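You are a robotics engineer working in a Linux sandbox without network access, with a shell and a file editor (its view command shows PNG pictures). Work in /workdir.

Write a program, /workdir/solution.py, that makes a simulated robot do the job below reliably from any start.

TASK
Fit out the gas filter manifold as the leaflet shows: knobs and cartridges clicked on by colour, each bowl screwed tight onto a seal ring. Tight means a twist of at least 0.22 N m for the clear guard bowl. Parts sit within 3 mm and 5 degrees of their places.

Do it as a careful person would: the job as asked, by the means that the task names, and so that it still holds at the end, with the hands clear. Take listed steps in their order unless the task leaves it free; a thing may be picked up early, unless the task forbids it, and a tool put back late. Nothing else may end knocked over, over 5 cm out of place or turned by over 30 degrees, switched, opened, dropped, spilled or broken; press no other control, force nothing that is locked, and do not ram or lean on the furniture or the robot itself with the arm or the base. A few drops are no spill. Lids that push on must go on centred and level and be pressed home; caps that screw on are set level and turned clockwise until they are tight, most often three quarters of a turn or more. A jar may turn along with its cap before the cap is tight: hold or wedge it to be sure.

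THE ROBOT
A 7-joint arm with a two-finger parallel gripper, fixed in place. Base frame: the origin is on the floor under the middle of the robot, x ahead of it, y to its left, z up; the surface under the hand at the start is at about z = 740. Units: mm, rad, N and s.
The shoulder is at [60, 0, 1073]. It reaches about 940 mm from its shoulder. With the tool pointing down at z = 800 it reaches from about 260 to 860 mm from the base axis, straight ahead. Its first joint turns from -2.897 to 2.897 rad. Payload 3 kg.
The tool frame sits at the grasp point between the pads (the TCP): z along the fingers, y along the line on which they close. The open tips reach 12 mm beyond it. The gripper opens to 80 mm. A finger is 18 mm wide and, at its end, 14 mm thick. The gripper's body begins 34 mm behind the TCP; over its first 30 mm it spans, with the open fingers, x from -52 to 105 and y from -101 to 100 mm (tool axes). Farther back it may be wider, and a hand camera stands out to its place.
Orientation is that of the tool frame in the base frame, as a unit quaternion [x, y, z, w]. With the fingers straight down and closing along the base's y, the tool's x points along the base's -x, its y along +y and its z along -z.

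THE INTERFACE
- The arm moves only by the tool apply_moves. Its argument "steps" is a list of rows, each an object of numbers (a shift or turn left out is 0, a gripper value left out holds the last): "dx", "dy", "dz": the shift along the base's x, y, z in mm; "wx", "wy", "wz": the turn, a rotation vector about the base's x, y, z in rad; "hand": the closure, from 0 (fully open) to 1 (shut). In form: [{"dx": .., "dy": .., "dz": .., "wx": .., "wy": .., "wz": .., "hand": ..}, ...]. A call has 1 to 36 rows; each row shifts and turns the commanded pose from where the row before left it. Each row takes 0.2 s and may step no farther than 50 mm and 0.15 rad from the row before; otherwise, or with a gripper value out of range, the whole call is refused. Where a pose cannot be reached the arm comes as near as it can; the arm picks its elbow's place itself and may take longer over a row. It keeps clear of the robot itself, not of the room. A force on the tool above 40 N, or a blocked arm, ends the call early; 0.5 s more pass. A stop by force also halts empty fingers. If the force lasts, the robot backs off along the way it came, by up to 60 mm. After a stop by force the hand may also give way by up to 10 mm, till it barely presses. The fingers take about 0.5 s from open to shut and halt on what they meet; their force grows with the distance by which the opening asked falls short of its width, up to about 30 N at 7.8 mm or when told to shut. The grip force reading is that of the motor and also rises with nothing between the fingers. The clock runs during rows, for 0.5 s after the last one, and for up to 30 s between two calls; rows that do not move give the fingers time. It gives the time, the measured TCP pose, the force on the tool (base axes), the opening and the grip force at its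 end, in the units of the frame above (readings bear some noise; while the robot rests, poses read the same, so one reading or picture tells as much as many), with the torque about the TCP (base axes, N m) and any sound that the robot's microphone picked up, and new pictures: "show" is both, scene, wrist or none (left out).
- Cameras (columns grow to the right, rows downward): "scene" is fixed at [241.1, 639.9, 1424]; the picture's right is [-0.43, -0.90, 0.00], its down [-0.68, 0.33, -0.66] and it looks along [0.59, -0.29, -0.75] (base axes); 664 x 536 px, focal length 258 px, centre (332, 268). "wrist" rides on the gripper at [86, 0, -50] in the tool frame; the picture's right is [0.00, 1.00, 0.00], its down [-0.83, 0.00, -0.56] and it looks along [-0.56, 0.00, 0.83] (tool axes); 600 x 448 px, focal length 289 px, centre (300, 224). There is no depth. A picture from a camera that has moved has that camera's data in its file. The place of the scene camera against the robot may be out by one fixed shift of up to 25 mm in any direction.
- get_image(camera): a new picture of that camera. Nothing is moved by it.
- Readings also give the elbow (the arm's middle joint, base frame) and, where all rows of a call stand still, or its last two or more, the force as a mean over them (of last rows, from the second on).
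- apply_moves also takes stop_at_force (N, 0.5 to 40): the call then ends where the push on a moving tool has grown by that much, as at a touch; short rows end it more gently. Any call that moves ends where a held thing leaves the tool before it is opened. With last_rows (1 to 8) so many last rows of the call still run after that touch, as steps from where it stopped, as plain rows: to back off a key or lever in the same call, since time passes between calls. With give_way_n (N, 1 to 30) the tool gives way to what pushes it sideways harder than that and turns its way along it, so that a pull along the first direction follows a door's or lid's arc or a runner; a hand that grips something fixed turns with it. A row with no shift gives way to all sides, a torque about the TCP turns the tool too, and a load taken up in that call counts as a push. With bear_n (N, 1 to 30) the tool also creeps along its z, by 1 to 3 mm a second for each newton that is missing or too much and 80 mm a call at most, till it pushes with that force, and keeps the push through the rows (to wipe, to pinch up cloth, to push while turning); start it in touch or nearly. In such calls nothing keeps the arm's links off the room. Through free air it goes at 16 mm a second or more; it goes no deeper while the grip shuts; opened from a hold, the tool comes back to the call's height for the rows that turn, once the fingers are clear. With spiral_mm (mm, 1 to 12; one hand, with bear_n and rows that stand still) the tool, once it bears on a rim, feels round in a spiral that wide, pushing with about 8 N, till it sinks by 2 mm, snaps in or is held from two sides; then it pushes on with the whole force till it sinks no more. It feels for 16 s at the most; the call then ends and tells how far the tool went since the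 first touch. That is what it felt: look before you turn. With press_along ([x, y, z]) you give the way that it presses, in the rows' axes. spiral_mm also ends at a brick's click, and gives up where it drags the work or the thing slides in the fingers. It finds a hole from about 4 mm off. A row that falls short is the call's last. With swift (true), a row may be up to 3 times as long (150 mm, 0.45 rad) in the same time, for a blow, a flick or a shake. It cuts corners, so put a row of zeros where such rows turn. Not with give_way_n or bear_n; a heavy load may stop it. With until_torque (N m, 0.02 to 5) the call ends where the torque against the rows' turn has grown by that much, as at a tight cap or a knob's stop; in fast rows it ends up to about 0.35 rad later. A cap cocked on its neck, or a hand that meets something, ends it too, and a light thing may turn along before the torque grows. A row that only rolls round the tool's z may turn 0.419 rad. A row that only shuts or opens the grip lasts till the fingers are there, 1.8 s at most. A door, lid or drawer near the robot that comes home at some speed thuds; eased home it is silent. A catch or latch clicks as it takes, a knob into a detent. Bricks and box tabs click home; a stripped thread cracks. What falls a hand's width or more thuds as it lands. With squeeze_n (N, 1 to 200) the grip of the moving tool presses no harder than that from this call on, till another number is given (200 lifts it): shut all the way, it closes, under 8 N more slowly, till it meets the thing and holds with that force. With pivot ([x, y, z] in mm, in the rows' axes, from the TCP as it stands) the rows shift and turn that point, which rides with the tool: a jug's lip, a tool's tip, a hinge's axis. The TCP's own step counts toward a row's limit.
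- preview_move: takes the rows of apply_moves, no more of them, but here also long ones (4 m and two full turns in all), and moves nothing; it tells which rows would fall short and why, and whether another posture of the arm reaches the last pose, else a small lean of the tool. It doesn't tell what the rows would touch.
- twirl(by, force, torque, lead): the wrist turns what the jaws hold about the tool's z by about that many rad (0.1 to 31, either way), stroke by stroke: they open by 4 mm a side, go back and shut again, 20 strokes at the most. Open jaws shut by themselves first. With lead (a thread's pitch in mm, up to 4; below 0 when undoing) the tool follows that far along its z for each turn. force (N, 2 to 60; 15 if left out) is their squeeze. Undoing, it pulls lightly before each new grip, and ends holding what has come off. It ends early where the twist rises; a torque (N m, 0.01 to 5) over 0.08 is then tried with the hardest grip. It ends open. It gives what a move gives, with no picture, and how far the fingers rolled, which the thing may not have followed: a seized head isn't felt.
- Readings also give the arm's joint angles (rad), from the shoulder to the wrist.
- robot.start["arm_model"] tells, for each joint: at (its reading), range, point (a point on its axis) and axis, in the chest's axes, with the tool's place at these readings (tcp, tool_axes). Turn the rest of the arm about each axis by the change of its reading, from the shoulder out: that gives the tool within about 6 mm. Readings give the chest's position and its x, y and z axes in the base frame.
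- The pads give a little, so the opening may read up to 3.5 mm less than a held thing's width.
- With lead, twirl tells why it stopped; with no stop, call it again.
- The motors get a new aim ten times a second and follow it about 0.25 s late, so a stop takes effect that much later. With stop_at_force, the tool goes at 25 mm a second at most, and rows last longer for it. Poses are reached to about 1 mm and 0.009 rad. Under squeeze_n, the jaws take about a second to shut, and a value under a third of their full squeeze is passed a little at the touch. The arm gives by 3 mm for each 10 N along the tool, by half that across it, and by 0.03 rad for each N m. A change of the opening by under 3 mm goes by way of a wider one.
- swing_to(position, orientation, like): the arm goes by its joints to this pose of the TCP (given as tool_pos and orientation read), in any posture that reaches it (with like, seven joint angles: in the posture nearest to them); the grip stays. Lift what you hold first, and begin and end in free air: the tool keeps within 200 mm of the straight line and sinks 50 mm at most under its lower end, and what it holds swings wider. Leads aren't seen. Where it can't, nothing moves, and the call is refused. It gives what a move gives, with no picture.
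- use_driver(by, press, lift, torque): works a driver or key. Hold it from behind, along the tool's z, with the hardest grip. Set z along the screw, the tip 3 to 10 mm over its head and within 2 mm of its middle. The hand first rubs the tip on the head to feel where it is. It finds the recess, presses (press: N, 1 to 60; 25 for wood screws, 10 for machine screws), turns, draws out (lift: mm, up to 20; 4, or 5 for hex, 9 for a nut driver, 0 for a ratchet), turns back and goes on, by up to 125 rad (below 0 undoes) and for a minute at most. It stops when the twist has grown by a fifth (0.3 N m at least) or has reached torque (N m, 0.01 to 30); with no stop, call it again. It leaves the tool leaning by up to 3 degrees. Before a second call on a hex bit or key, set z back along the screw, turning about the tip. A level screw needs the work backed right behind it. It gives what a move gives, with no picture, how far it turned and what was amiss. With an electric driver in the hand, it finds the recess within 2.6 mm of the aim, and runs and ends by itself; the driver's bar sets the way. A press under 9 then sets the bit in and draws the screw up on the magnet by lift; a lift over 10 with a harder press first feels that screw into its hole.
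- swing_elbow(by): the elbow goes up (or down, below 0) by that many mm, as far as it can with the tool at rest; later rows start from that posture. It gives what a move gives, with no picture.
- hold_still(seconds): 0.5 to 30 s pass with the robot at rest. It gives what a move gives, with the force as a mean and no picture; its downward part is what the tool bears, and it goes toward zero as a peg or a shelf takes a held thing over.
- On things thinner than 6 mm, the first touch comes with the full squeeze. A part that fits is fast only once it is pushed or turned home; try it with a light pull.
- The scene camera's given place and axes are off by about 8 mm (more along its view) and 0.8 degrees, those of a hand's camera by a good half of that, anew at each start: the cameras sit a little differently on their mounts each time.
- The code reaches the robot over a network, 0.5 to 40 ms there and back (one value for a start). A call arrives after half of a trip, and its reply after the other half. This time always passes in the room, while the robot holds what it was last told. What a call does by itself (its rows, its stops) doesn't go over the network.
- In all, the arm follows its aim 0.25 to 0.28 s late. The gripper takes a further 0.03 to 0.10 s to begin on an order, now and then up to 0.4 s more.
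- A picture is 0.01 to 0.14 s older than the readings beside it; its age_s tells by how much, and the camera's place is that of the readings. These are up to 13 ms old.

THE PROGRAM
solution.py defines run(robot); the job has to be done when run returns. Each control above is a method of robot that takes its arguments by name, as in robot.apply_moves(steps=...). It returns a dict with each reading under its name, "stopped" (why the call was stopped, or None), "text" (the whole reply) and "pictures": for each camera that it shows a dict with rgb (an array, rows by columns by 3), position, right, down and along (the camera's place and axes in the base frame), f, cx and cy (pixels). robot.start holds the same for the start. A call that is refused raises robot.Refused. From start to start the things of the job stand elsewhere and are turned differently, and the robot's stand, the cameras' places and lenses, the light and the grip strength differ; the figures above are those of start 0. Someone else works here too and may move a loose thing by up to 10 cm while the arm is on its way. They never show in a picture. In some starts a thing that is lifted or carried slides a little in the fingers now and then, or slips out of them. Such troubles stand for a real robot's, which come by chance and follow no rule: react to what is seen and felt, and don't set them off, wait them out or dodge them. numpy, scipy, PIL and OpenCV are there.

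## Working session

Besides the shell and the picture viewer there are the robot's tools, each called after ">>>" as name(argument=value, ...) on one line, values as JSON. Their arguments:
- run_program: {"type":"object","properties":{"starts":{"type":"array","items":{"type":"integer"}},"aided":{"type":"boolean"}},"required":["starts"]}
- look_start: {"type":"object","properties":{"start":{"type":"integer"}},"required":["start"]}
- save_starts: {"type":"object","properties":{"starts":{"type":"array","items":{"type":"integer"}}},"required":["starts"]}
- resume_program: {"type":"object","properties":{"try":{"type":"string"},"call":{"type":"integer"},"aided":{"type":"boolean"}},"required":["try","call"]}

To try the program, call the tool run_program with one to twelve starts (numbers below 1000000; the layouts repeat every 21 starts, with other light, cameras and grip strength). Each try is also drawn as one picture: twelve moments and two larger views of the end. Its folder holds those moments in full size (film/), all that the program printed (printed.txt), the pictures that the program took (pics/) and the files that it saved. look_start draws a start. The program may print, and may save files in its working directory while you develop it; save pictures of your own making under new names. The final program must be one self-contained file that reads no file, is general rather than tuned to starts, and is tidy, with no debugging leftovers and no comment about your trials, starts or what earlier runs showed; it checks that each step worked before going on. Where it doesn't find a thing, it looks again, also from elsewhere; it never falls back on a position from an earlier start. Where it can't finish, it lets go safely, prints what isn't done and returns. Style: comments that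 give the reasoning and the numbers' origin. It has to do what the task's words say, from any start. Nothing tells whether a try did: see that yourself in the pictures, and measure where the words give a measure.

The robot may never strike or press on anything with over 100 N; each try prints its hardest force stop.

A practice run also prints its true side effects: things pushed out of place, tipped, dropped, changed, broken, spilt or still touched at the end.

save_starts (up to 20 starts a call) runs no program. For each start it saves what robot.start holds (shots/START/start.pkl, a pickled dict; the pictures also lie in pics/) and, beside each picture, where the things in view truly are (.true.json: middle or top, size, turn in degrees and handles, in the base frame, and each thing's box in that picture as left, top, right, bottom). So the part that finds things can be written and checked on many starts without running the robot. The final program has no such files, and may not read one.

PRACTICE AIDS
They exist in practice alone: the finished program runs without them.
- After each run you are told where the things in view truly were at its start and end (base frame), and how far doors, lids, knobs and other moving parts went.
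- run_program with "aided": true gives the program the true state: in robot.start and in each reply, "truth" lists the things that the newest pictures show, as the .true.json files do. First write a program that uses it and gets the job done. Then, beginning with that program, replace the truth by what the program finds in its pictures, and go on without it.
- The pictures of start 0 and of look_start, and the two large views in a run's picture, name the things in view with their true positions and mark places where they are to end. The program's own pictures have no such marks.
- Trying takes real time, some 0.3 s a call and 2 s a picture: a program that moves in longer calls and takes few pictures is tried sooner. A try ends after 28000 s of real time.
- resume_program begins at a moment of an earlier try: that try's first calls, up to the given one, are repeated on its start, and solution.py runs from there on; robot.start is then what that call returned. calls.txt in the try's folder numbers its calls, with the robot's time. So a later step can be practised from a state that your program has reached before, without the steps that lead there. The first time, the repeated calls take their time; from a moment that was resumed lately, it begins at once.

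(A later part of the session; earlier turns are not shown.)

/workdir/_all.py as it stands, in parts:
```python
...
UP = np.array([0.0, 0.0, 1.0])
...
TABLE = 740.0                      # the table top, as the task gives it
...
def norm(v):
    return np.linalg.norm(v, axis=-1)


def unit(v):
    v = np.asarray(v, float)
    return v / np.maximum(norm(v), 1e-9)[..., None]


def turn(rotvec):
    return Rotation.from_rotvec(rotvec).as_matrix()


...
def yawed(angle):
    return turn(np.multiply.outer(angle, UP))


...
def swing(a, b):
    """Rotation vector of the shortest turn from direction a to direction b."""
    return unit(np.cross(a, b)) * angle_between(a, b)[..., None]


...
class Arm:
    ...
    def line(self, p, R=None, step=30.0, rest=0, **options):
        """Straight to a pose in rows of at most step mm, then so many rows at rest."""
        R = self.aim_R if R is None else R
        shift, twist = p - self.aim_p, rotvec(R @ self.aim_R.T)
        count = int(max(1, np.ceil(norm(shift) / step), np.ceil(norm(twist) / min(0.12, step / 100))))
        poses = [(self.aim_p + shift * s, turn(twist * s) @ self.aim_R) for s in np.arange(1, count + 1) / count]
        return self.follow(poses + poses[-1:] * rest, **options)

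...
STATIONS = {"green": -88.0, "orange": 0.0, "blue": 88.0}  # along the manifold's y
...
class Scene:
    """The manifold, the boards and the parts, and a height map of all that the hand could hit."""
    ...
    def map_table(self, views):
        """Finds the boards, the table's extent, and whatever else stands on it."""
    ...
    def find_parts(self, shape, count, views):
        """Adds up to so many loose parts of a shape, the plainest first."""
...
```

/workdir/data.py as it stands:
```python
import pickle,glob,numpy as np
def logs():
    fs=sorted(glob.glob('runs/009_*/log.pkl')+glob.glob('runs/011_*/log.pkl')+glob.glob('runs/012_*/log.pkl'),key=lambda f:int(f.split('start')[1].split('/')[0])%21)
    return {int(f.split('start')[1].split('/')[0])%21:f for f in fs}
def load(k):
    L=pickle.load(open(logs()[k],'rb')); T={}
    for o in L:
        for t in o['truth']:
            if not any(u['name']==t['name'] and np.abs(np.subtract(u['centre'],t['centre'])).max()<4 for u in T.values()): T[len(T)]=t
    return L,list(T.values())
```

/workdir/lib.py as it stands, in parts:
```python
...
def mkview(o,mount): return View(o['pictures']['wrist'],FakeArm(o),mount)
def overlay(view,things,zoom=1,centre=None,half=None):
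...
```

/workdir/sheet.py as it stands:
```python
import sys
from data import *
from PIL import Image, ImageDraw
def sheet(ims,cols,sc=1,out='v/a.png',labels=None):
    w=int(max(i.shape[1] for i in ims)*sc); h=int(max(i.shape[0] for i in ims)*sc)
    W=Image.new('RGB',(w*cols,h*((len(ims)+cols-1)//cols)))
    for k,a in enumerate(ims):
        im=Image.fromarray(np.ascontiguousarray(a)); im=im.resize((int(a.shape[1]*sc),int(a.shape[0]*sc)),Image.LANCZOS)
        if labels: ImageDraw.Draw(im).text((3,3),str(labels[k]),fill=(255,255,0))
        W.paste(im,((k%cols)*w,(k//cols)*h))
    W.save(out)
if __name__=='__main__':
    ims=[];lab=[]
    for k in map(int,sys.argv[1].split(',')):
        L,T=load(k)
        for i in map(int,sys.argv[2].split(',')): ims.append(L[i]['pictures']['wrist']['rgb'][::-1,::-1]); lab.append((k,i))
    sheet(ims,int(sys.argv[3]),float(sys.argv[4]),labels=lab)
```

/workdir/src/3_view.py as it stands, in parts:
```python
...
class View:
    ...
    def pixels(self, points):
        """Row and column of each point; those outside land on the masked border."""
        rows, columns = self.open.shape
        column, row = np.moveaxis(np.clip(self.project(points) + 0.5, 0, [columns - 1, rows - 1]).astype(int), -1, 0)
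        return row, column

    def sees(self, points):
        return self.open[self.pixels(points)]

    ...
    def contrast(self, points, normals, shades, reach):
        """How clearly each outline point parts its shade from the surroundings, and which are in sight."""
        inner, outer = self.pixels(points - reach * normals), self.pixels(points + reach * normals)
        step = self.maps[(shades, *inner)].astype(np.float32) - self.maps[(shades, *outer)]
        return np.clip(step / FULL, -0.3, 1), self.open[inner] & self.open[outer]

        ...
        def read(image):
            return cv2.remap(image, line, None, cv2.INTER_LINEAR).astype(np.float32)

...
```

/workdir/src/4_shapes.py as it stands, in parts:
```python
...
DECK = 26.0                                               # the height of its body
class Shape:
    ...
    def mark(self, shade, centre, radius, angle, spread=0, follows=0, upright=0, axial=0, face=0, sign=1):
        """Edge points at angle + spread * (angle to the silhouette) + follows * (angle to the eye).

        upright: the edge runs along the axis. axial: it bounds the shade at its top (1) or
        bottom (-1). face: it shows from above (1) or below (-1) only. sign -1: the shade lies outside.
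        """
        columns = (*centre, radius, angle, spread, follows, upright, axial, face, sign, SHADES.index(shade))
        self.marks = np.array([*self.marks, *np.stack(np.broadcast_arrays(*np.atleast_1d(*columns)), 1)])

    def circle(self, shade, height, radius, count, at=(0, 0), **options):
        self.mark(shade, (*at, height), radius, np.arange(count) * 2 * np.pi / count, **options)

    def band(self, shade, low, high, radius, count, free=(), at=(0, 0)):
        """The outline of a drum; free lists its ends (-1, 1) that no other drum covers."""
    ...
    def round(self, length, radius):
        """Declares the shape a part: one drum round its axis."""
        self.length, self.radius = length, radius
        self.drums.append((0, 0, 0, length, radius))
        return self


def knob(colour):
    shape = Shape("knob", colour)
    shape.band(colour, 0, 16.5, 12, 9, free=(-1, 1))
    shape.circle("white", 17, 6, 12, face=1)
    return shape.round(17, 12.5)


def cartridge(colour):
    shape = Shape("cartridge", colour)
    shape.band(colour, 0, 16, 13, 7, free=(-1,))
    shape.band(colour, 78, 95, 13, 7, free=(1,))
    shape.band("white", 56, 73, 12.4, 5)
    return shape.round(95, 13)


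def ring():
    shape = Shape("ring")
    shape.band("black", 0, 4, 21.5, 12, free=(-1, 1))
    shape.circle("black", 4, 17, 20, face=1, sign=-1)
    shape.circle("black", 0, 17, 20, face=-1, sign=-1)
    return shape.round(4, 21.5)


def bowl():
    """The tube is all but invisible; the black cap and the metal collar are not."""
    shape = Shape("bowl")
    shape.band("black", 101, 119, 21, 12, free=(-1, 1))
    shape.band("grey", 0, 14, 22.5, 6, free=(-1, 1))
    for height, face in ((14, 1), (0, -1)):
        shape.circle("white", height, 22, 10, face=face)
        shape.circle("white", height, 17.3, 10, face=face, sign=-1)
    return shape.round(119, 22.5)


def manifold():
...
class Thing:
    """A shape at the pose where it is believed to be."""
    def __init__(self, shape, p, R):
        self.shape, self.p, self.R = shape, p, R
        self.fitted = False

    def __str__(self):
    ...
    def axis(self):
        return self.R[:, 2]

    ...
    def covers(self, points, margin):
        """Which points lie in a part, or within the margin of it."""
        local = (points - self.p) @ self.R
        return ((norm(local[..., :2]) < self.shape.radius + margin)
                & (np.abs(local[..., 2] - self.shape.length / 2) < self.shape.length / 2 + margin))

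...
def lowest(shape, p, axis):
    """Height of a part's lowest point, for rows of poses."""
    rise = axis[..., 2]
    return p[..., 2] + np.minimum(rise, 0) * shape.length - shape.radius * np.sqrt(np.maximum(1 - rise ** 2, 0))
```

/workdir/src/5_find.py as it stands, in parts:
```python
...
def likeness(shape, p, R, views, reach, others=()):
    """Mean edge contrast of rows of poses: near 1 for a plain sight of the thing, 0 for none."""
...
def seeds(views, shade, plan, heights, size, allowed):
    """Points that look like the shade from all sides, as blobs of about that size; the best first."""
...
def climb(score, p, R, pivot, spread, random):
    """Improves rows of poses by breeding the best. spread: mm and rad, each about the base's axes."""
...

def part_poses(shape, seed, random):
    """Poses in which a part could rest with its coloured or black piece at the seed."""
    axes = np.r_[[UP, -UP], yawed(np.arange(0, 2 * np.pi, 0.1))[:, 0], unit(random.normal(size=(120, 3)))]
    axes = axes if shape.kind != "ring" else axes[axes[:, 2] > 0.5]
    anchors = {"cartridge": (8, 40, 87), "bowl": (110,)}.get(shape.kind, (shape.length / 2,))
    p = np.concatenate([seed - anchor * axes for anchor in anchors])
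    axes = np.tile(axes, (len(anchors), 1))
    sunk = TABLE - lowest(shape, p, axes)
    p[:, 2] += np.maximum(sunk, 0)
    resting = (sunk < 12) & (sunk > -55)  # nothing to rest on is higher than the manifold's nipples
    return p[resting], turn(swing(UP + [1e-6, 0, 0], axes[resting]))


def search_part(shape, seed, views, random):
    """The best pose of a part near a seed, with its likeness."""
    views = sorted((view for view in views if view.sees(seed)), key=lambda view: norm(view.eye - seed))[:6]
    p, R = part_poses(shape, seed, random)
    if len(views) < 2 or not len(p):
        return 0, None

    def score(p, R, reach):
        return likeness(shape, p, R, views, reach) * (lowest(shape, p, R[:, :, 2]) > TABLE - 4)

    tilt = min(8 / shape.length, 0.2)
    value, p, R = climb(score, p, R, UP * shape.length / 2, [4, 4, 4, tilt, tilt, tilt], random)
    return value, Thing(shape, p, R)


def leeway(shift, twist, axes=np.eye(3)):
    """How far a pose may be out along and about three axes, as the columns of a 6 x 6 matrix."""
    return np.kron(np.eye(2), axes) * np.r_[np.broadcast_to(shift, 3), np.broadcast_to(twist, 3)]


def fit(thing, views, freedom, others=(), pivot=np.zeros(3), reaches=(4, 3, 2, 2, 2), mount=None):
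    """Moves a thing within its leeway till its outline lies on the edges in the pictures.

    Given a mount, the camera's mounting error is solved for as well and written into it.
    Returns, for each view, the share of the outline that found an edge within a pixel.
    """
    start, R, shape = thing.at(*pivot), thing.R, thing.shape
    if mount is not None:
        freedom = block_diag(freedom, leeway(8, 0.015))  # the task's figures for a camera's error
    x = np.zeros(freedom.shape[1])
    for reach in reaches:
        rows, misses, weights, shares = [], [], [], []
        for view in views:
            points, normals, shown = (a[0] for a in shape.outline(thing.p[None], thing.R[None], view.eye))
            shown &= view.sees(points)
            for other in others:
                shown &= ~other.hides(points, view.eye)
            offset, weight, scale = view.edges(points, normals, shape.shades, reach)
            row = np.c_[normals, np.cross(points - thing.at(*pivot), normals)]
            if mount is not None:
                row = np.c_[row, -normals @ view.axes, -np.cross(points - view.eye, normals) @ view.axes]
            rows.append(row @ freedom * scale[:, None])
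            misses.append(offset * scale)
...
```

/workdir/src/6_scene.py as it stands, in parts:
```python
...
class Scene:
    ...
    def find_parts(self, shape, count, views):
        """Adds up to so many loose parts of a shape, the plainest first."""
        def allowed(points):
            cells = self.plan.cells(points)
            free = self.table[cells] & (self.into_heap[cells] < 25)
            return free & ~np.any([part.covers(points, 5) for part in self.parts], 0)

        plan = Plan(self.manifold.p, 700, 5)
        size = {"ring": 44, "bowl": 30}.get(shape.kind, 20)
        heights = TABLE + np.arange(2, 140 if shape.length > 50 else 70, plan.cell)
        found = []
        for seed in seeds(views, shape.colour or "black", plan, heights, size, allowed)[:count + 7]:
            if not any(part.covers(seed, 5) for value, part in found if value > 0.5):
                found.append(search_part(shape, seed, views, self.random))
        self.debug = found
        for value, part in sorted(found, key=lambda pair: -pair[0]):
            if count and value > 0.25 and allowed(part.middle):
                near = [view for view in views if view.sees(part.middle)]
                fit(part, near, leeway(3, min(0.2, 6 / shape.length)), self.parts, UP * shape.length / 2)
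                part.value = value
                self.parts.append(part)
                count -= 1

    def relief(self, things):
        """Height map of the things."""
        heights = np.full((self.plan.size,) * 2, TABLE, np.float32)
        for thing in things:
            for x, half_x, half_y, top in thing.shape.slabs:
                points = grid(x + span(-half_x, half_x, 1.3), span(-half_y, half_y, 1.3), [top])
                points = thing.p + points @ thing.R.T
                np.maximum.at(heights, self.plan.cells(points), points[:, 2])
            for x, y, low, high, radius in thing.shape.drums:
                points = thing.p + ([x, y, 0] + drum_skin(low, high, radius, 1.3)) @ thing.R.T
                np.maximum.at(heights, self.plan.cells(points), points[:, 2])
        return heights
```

View /workdir/v/a.png

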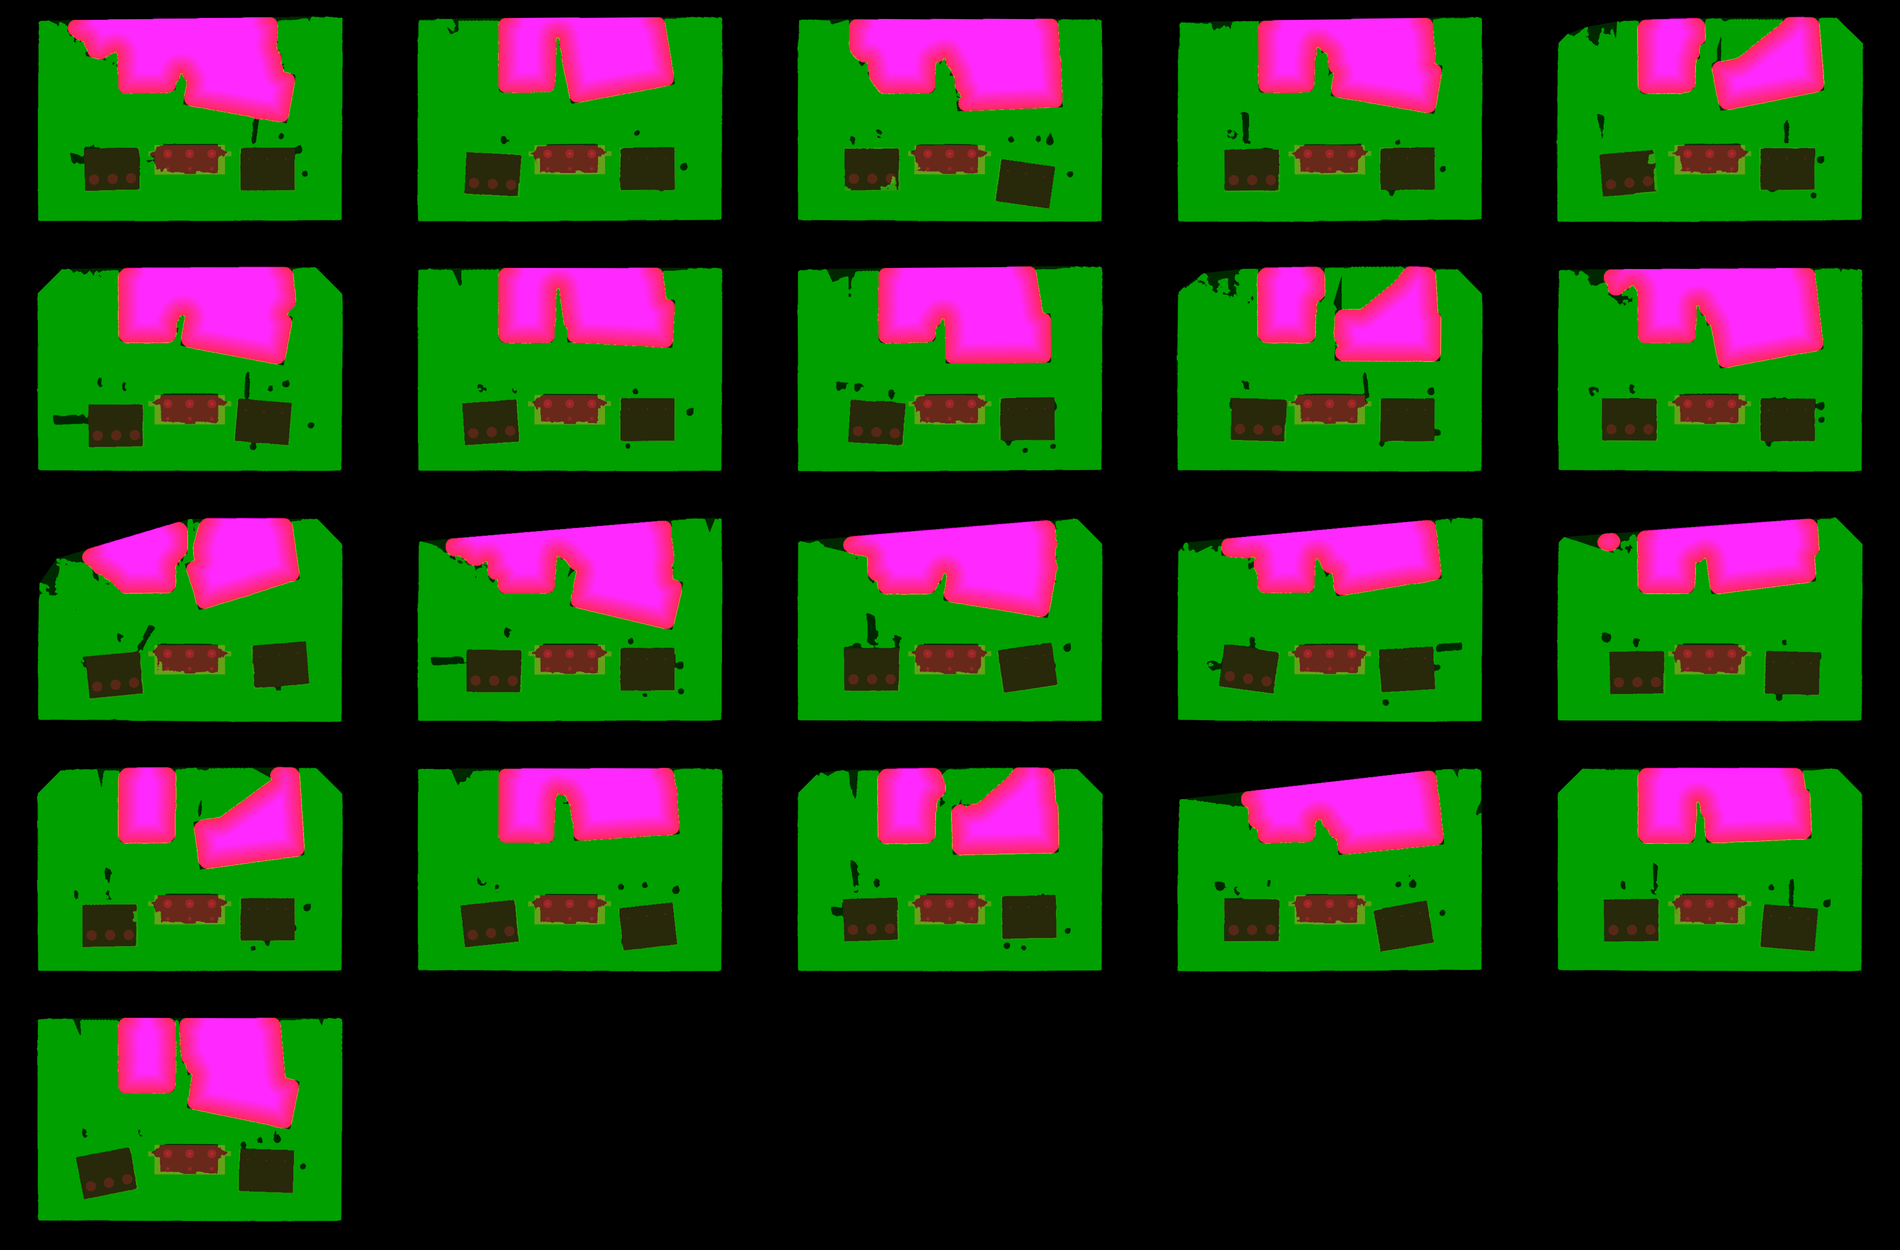

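```bash
cd /workdir; cat > t_parts.py <<'E'
from lib import *
cal=pickle.load(open('cal.pkl','rb')); out={}
for k in map(int,sys.argv[1:]) if sys.argv[1:] else range(21):
    L,T=load(k); mount,p,R=cal[k]; rng=np.random.default_rng(0)
    V=[mkview(o,mount) for o in L[-13:]]
    S=Scene(Thing(manifold(),p,R),rng); t0=time.time(); S.map_table(V); line=[]; fals=[]
    for shape,n in [(cartridge(c),1) for c in STATIONS]+[(knob(c),1) for c in STATIONS]+[(bowl(),3),(ring(),3)]:
        n0=len(S.parts); S.find_parts(shape,n,V)
        rest=[v for v,q in S.debug if q is not None and q not in S.parts and not any(z.covers(q.middle,5) for z in S.parts)]
        fals.append(max(rest+[0]))
        if len(S.parts)<n0+n: line.append(f'MISSING {shape.kind}')
    for q in S.parts:
        c=[t for t in T if t['name'].endswith(q.shape.kind) and (q.shape.colour is None or t['name'].startswith(q.shape.colour))]
        t=min(c,key=lambda t:norm(q.middle-t['centre'])); e=norm(q.middle-t['centre']); dt=np.degrees(np.arccos(q.axis[2]))-t['tilt']
        line.append(f"{q.shape.kind[0]}{q.value:.2f}"+(f"[{e:.1f},{dt:.0f}deg,T{t['tilt']}]" if e>1.5 or abs(dt)>3 else ''))
    print(k,' '.join(line),'| false',np.array(fals),round(time.time()-t0),flush=True)
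    pickle.dump([(q.shape.kind,q.shape.colour,q.p,q.R) for q in S.parts]+[('board',None,b.p,b.R) for b in S.boards],open(f'v/parts{k}.pkl','wb'))
E
export OMP_NUM_THREADS=1 OPENBLAS_NUM_THREADS=1; python3 t_parts.py 0 1 2 3 4 5 6 7 8 9 10 > v/o1 & python3 t_parts.py 11 12 13 14 15 16 17 18 19 20 > v/o2; wait; cat v/o1 v/o2
```

```text
0 c0.70 c0.73 c0.76 k0.96 k0.98[1.0,176deg,T0] k1.00 b0.80[2.1,0deg,T0] b0.51[1.8,4deg,T89] b0.41[27.1,29deg,T0] r0.84[1.7,5deg,T0] r0.79[1.7,5deg,T0] r0.65[2.0,5deg,T0] | false [0.29 0.36 0.22 0.52 0.54 0.36 0.4  0.45] 31
1 c0.62 c0.67 c0.70 k0.88[2.1,2deg,T0] k0.79[2.1,97deg,T0] k0.77[1.9,2deg,T0] b0.71[1.7,1deg,T0] b0.44[12.1,13deg,T0] b0.40[10.8,12deg,T0] r0.72[2.3,7deg,T0] r0.72[2.3,7deg,T0] r0.69[2.6,11deg,T0] | false [0.33 0.35 0.28 0.51 0.48 0.54 0.38 0.34] 29
2 c0.67 c0.72 c0.78 k0.95 k0.92[1.3,176deg,T0] k0.85[0.9,177deg,T0] b0.77 b0.62 b0.37[25.5,29deg,T0] r0.77[2.8,6deg,T0] r0.77[2.6,9deg,T0] r0.74[2.1,5deg,T0] | false [0.27 0.29 0.32 0.52 0.56 0.5  0.45 0.36] 25
3 c0.60 c0.75 c0.70[1.5,1deg,T0] k0.89[1.1,180deg,T0] k0.82[1.7,121deg,T31] k0.96 b0.84[2.2,0deg,T0] b0.52[3.2,2deg,T91] b0.44[14.9,17deg,T0] r0.75[2.1,6deg,T0] r0.71[2.6,5deg,T0] r0.63[2.6,10deg,T0] | false [0.3  0.27 0.3  0.5  0.48 0.49 0.3  0.37] 27
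4 c0.67 c0.68[1.9,1deg,T0] c0.76 k0.81[2.5,1deg,T0] k0.90[3.0,9deg,T0] k1.00[2.7,1deg,T0] b0.64[2.2,0deg,T0] b0.58[2.6,0deg,T0] b0.48[6.4,-2deg,T91] r0.74[2.2,11deg,T0] r0.70[1.3,5deg,T0] r0.52[1.5,12deg,T0] | false [0.32 0.32 0.33 0.53 0.45 0.48 0.35 0.33] 27
5 c0.71 c0.72[2.0,1deg,T0] c0.78 k0.93 k0.95 k0.97 b0.67[2.4,0deg,T0] b0.54[1.8,3deg,T91] b0.40[30.2,33deg,T0] r0.85[2.4,6deg,T0] r0.85[2.6,5deg,T0] r0.73[2.4,6deg,T0] | false [0.29 0.36 0.28 0.56 0.55 0.52 0.34 0.34] 29
6 c0.64 c0.70 c0.73 k0.97[1.1,154deg,T0] k0.93 k1.00 b0.63 b0.50[131.8,154deg,T0] b0.48[106.7,153deg,T0] r0.81[1.6,5deg,T0] r0.38[155.7,26deg,T0] r0.37[920.4,34deg,T0] | false [0.34 0.4  0.34 0.52 0.54 0.51 0.47 0.2 ] 32
7 c0.66 c0.74 c0.74 k0.83 k0.92[1.5,113deg,T36] k0.84[1.6,1deg,T0] b0.73 b0.44[169.2,157deg,T0] b0.44[27.6,32deg,T0] r0.75[2.5,7deg,T0] r0.70[3.4,6deg,T0] r0.33[150.1,8deg,T0] | false [0.32 0.3  0.36 0.49 0.52 0.54 0.37 0.27] 33
8 c0.68 c0.73[2.0,1deg,T0] c0.76 k0.87[2.3,2deg,T0] k0.95[2.3,119deg,T31] k1.00[1.2,177deg,T0] b0.77 b0.43[25.7,30deg,T0] b0.42[14.2,16deg,T0] r0.77[2.1,5deg,T0] r0.77[1.4,7deg,T0] r0.72[2.8,6deg,T0] | false [0.28 0.32 0.28 0.5  0.56 0.48 0.41 0.37] 32
9 c0.69 c0.73[1.6,1deg,T0] c0.77 k0.95 k0.96[0.7,121deg,T31] k0.88 b0.77[1.6,0deg,T0] b0.72[2.1,0deg,T0] b0.67 r0.78[3.0,5deg,T0] r0.76[2.7,5deg,T0] r0.71[2.8,6deg,T0] | false [0.33 0.28 0.29 0.5  0.57 0.5  0.31 0.39] 32
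10 c0.71 c0.79 c0.72 k1.00 k0.93[1.6,178deg,T0] k0.97[0.9,123deg,T31] b0.80[2.0,0deg,T0] b0.77[2.3,0deg,T0] b0.52[3.7,-1deg,T91] r0.73[2.4,9deg,T0] r0.65[2.0,7deg,T0] r0.64[2.6,15deg,T0] | false [0.31 0.29 0.4  0.49 0.54 0.51 0.48 0.34] 28
11 c0.70 c0.72 c0.71 k0.96 k0.98 k0.92 b0.73[1.7,0deg,T0] b0.57[1.5,3deg,T91] b0.51[102.3,159deg,T0] r0.75[1.7,4deg,T0] r0.72 r0.39[365.0,70deg,T0] | false [0.27 0.29 0.43 0.54 0.6  0.53 0.41 0.34] 28
12 c0.76 c0.71 c0.73 k0.99[0.7,177deg,T0] k0.99[0.5,176deg,T0] k1.00 b0.75[1.5,0deg,T0] b0.47[142.5,157deg,T0] b0.45[7.2,8deg,T0] r0.79[2.1,7deg,T0] r0.75[2.0,7deg,T0] r0.42[349.6,45deg,T0] | false [0.36 0.3  0.33 0.51 0.53 0.54 0.44 0.35] 31
13 c0.67 c0.85[2.5,2deg,T90] c0.71 k0.82[1.5,95deg,T31] k0.90 k0.84[1.5,148deg,T0] b0.74[2.6,0deg,T0] b0.44[82.1,157deg,T0] b0.43[20.5,22deg,T0] r0.76[1.9,7deg,T0] r0.73[1.9,10deg,T0] r0.40[476.2,68deg,T0] | false [0.36 0.35 0.31 0.47 0.54 0.5  0.42 0.35] 25
14 c0.70 c0.76 c0.74 k0.99 k0.78[0.6,106deg,T0] k0.99 b0.83[1.5,0deg,T0] b0.47[119.0,166deg,T0] b0.46[21.1,24deg,T0] r0.75[1.7,7deg,T0] r0.74[2.1,16deg,T0] r0.43[8.3,42deg,T0] | false [0.33 0.36 0.33 0.51 0.56 0.55 0.41 0.41] 25
15 c0.70 c0.70 c0.72 k0.98 k0.90 k0.99[0.8,120deg,T32] b0.65[1.8,0deg,T0] b0.45[156.2,150deg,T0] b0.45[95.0,160deg,T0] r0.76[4.2,18deg,T0] r0.34[158.2,19deg,T0] r0.32[252.4,17deg,T0] | false [0.29 0.42 0.33 0.55 0.48 0.51 0.4  0.32] 26
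16 c0.66 c0.73 c0.78 k0.94 k0.98 k0.99 b0.48[37.1,42deg,T0] b0.42[19.2,23deg,T0] b0.41[35.5,42deg,T0] r0.82 r0.75[2.2,7deg,T0] r0.70[3.2,12deg,T0] | false [0.36 0.32 0.3  0.49 0.52 0.48 0.4  0.35] 27
17 c0.71 c0.76 c0.76 k0.88 k0.75[1.7,120deg,T0] k0.97 b0.82[2.0,0deg,T0] b0.54[3.0,2deg,T91] b0.47[70.4,151deg,T0] r0.83[1.4,6deg,T0] r0.81[1.8,6deg,T0] r0.44[88.6,2deg,T0] | false [0.29 0.29 0.33 0.59 0.6  0.53 0.4  0.42] 32
18 c0.68 c0.74 c0.73 k0.95[2.1,1deg,T0] k0.89[1.5,3deg,T0] k0.79[2.0,138deg,T0] b0.75 b0.73[1.9,0deg,T0] b0.68[1.6,1deg,T0] r0.80[1.4,6deg,T0] r0.74[1.8,5deg,T0] r0.65[1.0,9deg,T0] | false [0.3  0.36 0.35 0.49 0.52 0.45 0.5  0.23] 33
19 c0.69 c0.75 c0.86 k1.00 k0.99[0.7,177deg,T0] k0.99 b0.86[2.6,0deg,T0] b0.52[99.3,1deg,T91] b0.38[91.8,146deg,T0] r0.76[2.2,6deg,T0] r0.72[2.3,14deg,T0] r0.39[63.5,9deg,T0] | false [0.35 0.35 0.35 0.49 0.49 0.49 0.37 0.38] 32
20 c0.69 c0.73 c0.72 k0.92 k0.96[0.6,177deg,T0] k0.90[0.6,178deg,T0] b0.82[1.5,0deg,T0] b0.81[1.8,0deg,T0] b0.51[1.7,0deg,T0] r0.78[2.2,6deg,T0] r0.78[2.1,6deg,T0] r0.72[2.5,8deg,T0] | false [0.31 0.3  0.38 0.52 0.5  0.51 0.5  0.37] 34
```

```bash
cd /workdir; python3 - <<'E'
import re
def sub(f,a,b):
    s=open(f).read(); assert a in s,(f,a); open(f,'w').write(s.replace(a,b))
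sub('src/3_view.py','''        inner, outer = self.pixels(points - reach * normals), self.pixels(points + reach * normals)
        step = self.maps[(shades, *inner)].astype(np.float32) - self.maps[(shades, *outer)]
''','''        inner, outer = self.pixels(points - 2 * normals), self.pixels(points + reach * normals)  # some rims are 4 mm thin
        step = self.maps[(shades, *inner)].astype(np.float32) - self.maps[(shades, *outer)] * normals.any(-1)
''')
sub('src/4_shapes.py','''sign -1: the shade lies outside.
''','''sign: the shade lies inside
        the circle (1), outside it (-1), or on it, with no edge there (0).
''')
sub('src/4_shapes.py','''    shape.circle("white", 17, 6, 12, face=1)
''','''    shape.circle("white", 17, 6, 12, face=1)
    shape.circle(colour, 0, 4, 12, face=-1, sign=0)  # no white spot underneath
''')
sub('src/4_shapes.py','''    shape.band("white", 56, 73, 12.4, 5)
''','''    shape.band("white", 56, 73, 12.4, 5)
    for height in (8, 87):
        shape.circle(colour, height, 4, 4, sign=0)
''')
sub('src/4_shapes.py','''    for height, face in ((14, 1), (0, -1)):''','''    shape.circle("grey", 7, 12, 6, sign=0)
    for height, face in ((14, 1), (0, -1)):''')
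sub('src/4_shapes.py','''        self.fitted = False
''','''        self.standing = False  # squarely on a level support
        self.fitted = False
''')
s=open('src/5_find.py').read()
a=s.index('def part_poses'); b=s.index('def leeway')
s=s[:a]+'''def search_part(shape, seed, views, random):
    """The best pose of a part with its coloured or black piece near a seed, and its likeness."""
    views = sorted((view for view in views if view.sees(seed)), key=lambda view: norm(view.eye - seed))[:6]
    anchors = {"cartridge": (8, 40, 87), "bowl": (110,)}.get(shape.kind, (shape.length / 2,))
    tilt = min(7 / shape.length, 0.2)
    level = yawed(random.uniform(0, 2 * np.pi, 300))[:, 0]
    # Standing comes first and gets a bonus: a free pose fits stray edges a little better.
    postures = [(np.tile(UP, (120, 1)), 0, 0.06), (unit(level + random.normal(size=(300, 1)) * 0.1 * UP), tilt, 0),
                (unit(random.normal(size=(300, 3))), tilt, 0), (np.tile(-UP, (60, 1)), 0, 0)]

    def score(p, R, reach):
        return likeness(shape, p, R, views, reach) * (lowest(shape, p, R[:, :, 2]) > TABLE - 3)

    found = [(0, None)]
    for axes, tilt, bonus in postures:
        axes = axes if shape.kind != "ring" else axes[axes[:, 2] > 0.5]  # a ring has no top or bottom
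        p = seed + random.normal(size=axes.shape) * shape.radius / 4 - random.choice(anchors, (len(axes), 1)) * axes
        sunk = TABLE - lowest(shape, p, axes)
        p[:, 2] += np.maximum(sunk, 0)
        resting = (sunk < 15) & (sunk > -55)  # nothing to rest on is higher than the manifold's nipples
        if len(views) > 1 and resting.sum() > 5:
            R = turn(swing(UP + [1e-6, 0, 0], axes[resting]))
            value, p, R = climb(score, p[resting], R, UP * shape.length / 2, [3, 3, 3, tilt, tilt, tilt], random)
            found.append((value + bonus, Thing(shape, p, R)))
            found[-1][1].standing = bonus > 0
    return max(found, key=lambda pair: pair[0])


'''+s[b:]
s=s.replace("shown &= view.sees(points)","shown &= view.sees(points) & normals.any(1)")
open('src/5_find.py','w').write(s)
sub('src/6_scene.py','''        for seed in seeds(views, shape.colour or "black", plan, heights, size, allowed)[:count + 7]:
''','''        for seed in seeds(views, shape.colour or "black", plan, heights, size, allowed)[:count + 7]:
            if sum(value > 0.65 for value, part in found) >= count:
                break
''')
sub('src/6_scene.py','''                near = [view for view in views if view.sees(part.middle)]
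                fit(part, near, leeway(3, min(0.2, 6 / shape.length)), self.parts, UP * shape.length / 2)
''','''                self.refine(part, views)
''')
sub('src/6_scene.py','''    def relief(self''','''    def refine(self, part, views):
        """Fits a loose part to the pictures that show it."""
        views = [view for view in views if view.sees(part.middle)]
        others = [other for other in self.parts if other is not part]
        if part.standing:
            supports = TABLE + np.array([0, 10, DECK] + [18] * (part.shape.kind == "ring"))  # table, board, deck, pedestal
            part.p[2] = supports[np.abs(supports - part.p[2]).argmin()]
            return fit(part, views, leeway([3, 3, 0], 0), others)
        return fit(part, views, leeway(3, min(0.2, 6 / part.shape.length)), others, UP * part.shape.length / 2)

    def relief(self''')
E
cat > sub.py <<'E'
def sub(f,a,b):
    s=open(f).read(); assert s.count(a)==1,(f,s.count(a),a); open(f,'w').write(s.replace(a,b))
def between(f,a,b,new):
    s=open(f).read(); i=s.index(a); j=s.index(b,i) if b else len(s); open(f,'w').write(s[:i]+new+s[j:])
E
cat > both.sh <<'E'
#!/bin/bash
export OMP_NUM_THREADS=1 OPENBLAS_NUM_THREADS=1; python3 $1 0 1 2 3 4 5 6 7 8 9 10 > v/o1 2>&1 & python3 $1 11 12 13 14 15 16 17 18 19 20 > v/o2 2>&1; wait; cat v/o1 v/o2
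E
chmod +x both.sh; ./both.sh t_parts.py
```

```text
0 c0.72 c0.78 c0.80 k1.01 k1.06 k1.06 b0.87 b0.87[2.0,0deg,T0] b0.58[1.5,3deg,T89] r0.91 r0.91 r0.88 | false [0.   0.   0.   0.   0.   0.   0.51 0.21] 29
1 c0.72 c0.72 c0.76 k0.99[1.6,0deg,T0] k0.99 k1.01 b0.81 b0.76 b0.70 r0.84 r0.83 r0.79[1.8,0deg,T0] | false [0 0 0 0 0 0 0 0] 21
2 c0.77 c0.77 c0.80 k1.03 k0.67[260.1,131deg,T0] k1.03 b0.85 b0.78 b0.75 r0.85 r0.83[1.6,0deg,T0] r0.83[8.4,0deg,T0] | false [0 0 0 0 0 0 0 0] 20
3 c0.71 c0.80 c0.75 k1.01 k0.84[1.7,99deg,T31] k1.02 b0.91[1.9,0deg,T0] b0.77 b0.56[3.0,2deg,T91] r0.81 r0.80 r0.80 | false [0.   0.   0.   0.   0.   0.   0.52 0.  ] 25
4 c0.77 c0.76[2.0,0deg,T0] c0.78 k0.99[1.9,0deg,T0] k0.99[2.3,0deg,T0] k1.06[1.7,0deg,T0] b0.74 b0.67 b0.53[5.3,-1deg,T91] r0.88 r0.84 r0.78 | false [0.   0.   0.   0.   0.   0.   0.47 0.24] 22
5 c0.72 c0.74[1.7,0deg,T0] c0.82 k1.00 k1.02 k1.04 b0.92[2.1,0deg,T0] b0.87[2.1,0deg,T0] b0.56[2.0,3deg,T91] r0.94 r0.90 r0.90 | false [0.   0.   0.   0.   0.   0.   0.51 0.21] 21
6 c0.72 c0.77 c0.77 k1.06 k0.93 k1.06 b0.90 b0.88 b0.78 r0.86 r0.83[1.9,0deg,T0] r0.81[8.6,0deg,T0] | false [0.   0.44 0.   0.65 0.   0.   0.43 0.19] 22
7 c0.77 c0.82 c0.77 k0.99 k0.93[1.4,97deg,T36] k1.02 b0.92 b0.88 b0.84 r0.84 r0.82 r0.80[2.3,6deg,T0] | false [0 0 0 0 0 0 0 0] 19
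8 c0.69 c0.80[1.7,0deg,T0] c0.80 k0.98[2.2,0deg,T0] k0.92[2.5,91deg,T31] k1.06 b0.86 b0.85 b0.75 r0.84 r0.82 r0.81 | false [0 0 0 0 0 0 0 0] 18
9 c0.80 c0.78 c0.80 k1.02 k0.91[1.1,97deg,T31] k0.95 b0.90[1.6,0deg,T0] b0.82[1.6,0deg,T0] b0.78 r0.87[1.9,0deg,T0] r0.87 r0.86 | false [0.   0.   0.   0.   0.   0.   0.44 0.2 ] 19
10 c0.80 c0.86 c0.78 k1.06 k0.66[269.3,137deg,T0] k0.98[1.0,95deg,T31] b0.89[1.6,0deg,T0] b0.85[2.3,0deg,T0] b0.57[3.6,-1deg,T91] r0.83 r0.82 r0.82 | false [0.   0.   0.   0.   0.   0.   0.49 0.  ] 20
11 c0.75 c0.76 c0.77 k1.03 k0.70[243.9,138deg,T0] k0.93 b0.80 b0.77 b0.62[1.6,2deg,T91] r0.87 r0.86 r0.85 | false [0.   0.   0.   0.   0.   0.   0.49 0.  ] 29
12 c0.85 c0.80 c0.78 k1.06 k0.69[242.5,130deg,T0] k1.06 b0.85 b0.83 b0.57[1.9,2deg,T91] r0.89[1.5,0deg,T0] r0.87 r0.87 | false [0.   0.   0.   0.   0.   0.   0.5  0.29] 24
13 c0.79 c0.87[2.5,2deg,T90] c0.75[1.6,0deg,T0] k0.94[0.9,111deg,T31] k0.97 k1.04 b0.92 b0.82[1.7,0deg,T0] b0.73 r0.85 r0.83[1.6,0deg,T0] r0.78[1.5,0deg,T0] | false [0.   0.   0.   0.   0.   0.   0.44 0.24] 21
14 c0.80 c0.84 c0.79 k1.06 k1.05 k0.66[409.1,120deg,T0] b0.90 b0.89 b0.75 r0.87 r0.85 r0.84 | false [0 0 0 0 0 0 0 0] 20
15 c0.79 c0.74 c0.77 k1.06 k0.91 k0.96[0.2,97deg,T32] b0.91 b0.78 b0.51[97.8,142deg,T0] r0.87 r0.83 r0.46[249.4,74deg,T0] | false [0.   0.46 0.   0.   0.   0.   0.47 0.37] 25
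16 c0.74 c0.77 c0.82 k1.05 k1.05 k1.05 b0.86[1.6,0deg,T0] b0.79 b0.75 r0.87 r0.83 r0.77[8.8,0deg,T0] | false [0.   0.   0.   0.   0.   0.   0.48 0.29] 20
17 c0.83 c0.82 c0.79 k0.99 k0.70[250.8,137deg,T0] k1.04 b0.90 b0.88 b0.59[3.1,2deg,T91] r0.91 r0.91 r0.90 | false [0.   0.   0.   0.   0.   0.   0.5  0.19] 23
18 c0.79 c0.82 c0.79 k1.00 k0.65[268.1,122deg,T0] k1.04 b0.89 b0.81 b0.77 r0.84 r0.81 r0.80 | false [0.   0.   0.   0.64 0.   0.   0.   0.  ] 20
19 c0.79 c0.80 c0.88 k0.66[457.4,63deg,T0] k1.05 k1.06 b0.91[1.7,0deg,T0] b0.78 b0.57[3.7,1deg,T91] r0.82 r0.82 r0.74 | false [0.   0.   0.   0.   0.   0.   0.39 0.  ] 21
20 c0.77 c0.77 c0.76 k1.00 k0.68[239.2,131deg,T0] k1.06 b0.90 b0.88 b0.76 r0.90 r0.85 r0.83 | false [0 0 0 0 0 0 0 0] 18
```

```bash
cd /workdir; cat > t_show.py <<'E'
from lib import *
cal=pickle.load(open('cal.pkl','rb')); ims=[]
kind=sys.argv[1]; half=int(sys.argv[2])
for k in map(int,sys.argv[3:]):
    L,T=load(k); mount,p,R=cal[k]
    V=[mkview(o,mount) for o in L[-13:]]
    P=[Thing({'knob':knob,'cartridge':cartridge}[a](c) if c else {'bowl':bowl,'ring':ring}[a](),p,R) for a,c,p,R in pickle.load(open(f'v/parts{k}.pkl','rb')) if a!='board']
    t=[t for t in T if t['name'].endswith(kind) and t['tilt']>20][0]; c=np.array(t['centre'])
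    for v in sorted([v for v in V if v.sees(c)],key=lambda v:norm(v.eye-c))[:5]:
        ims.append(overlay(v,[q for q in P if q.shape.kind==kind],180//half,c,half))
    while len(ims)%5: ims.append(ims[-1]*0)
sheet(ims,5)
E
python3 t_show.py bowl 60 15 4 0 19
```

```text
(no output)
```

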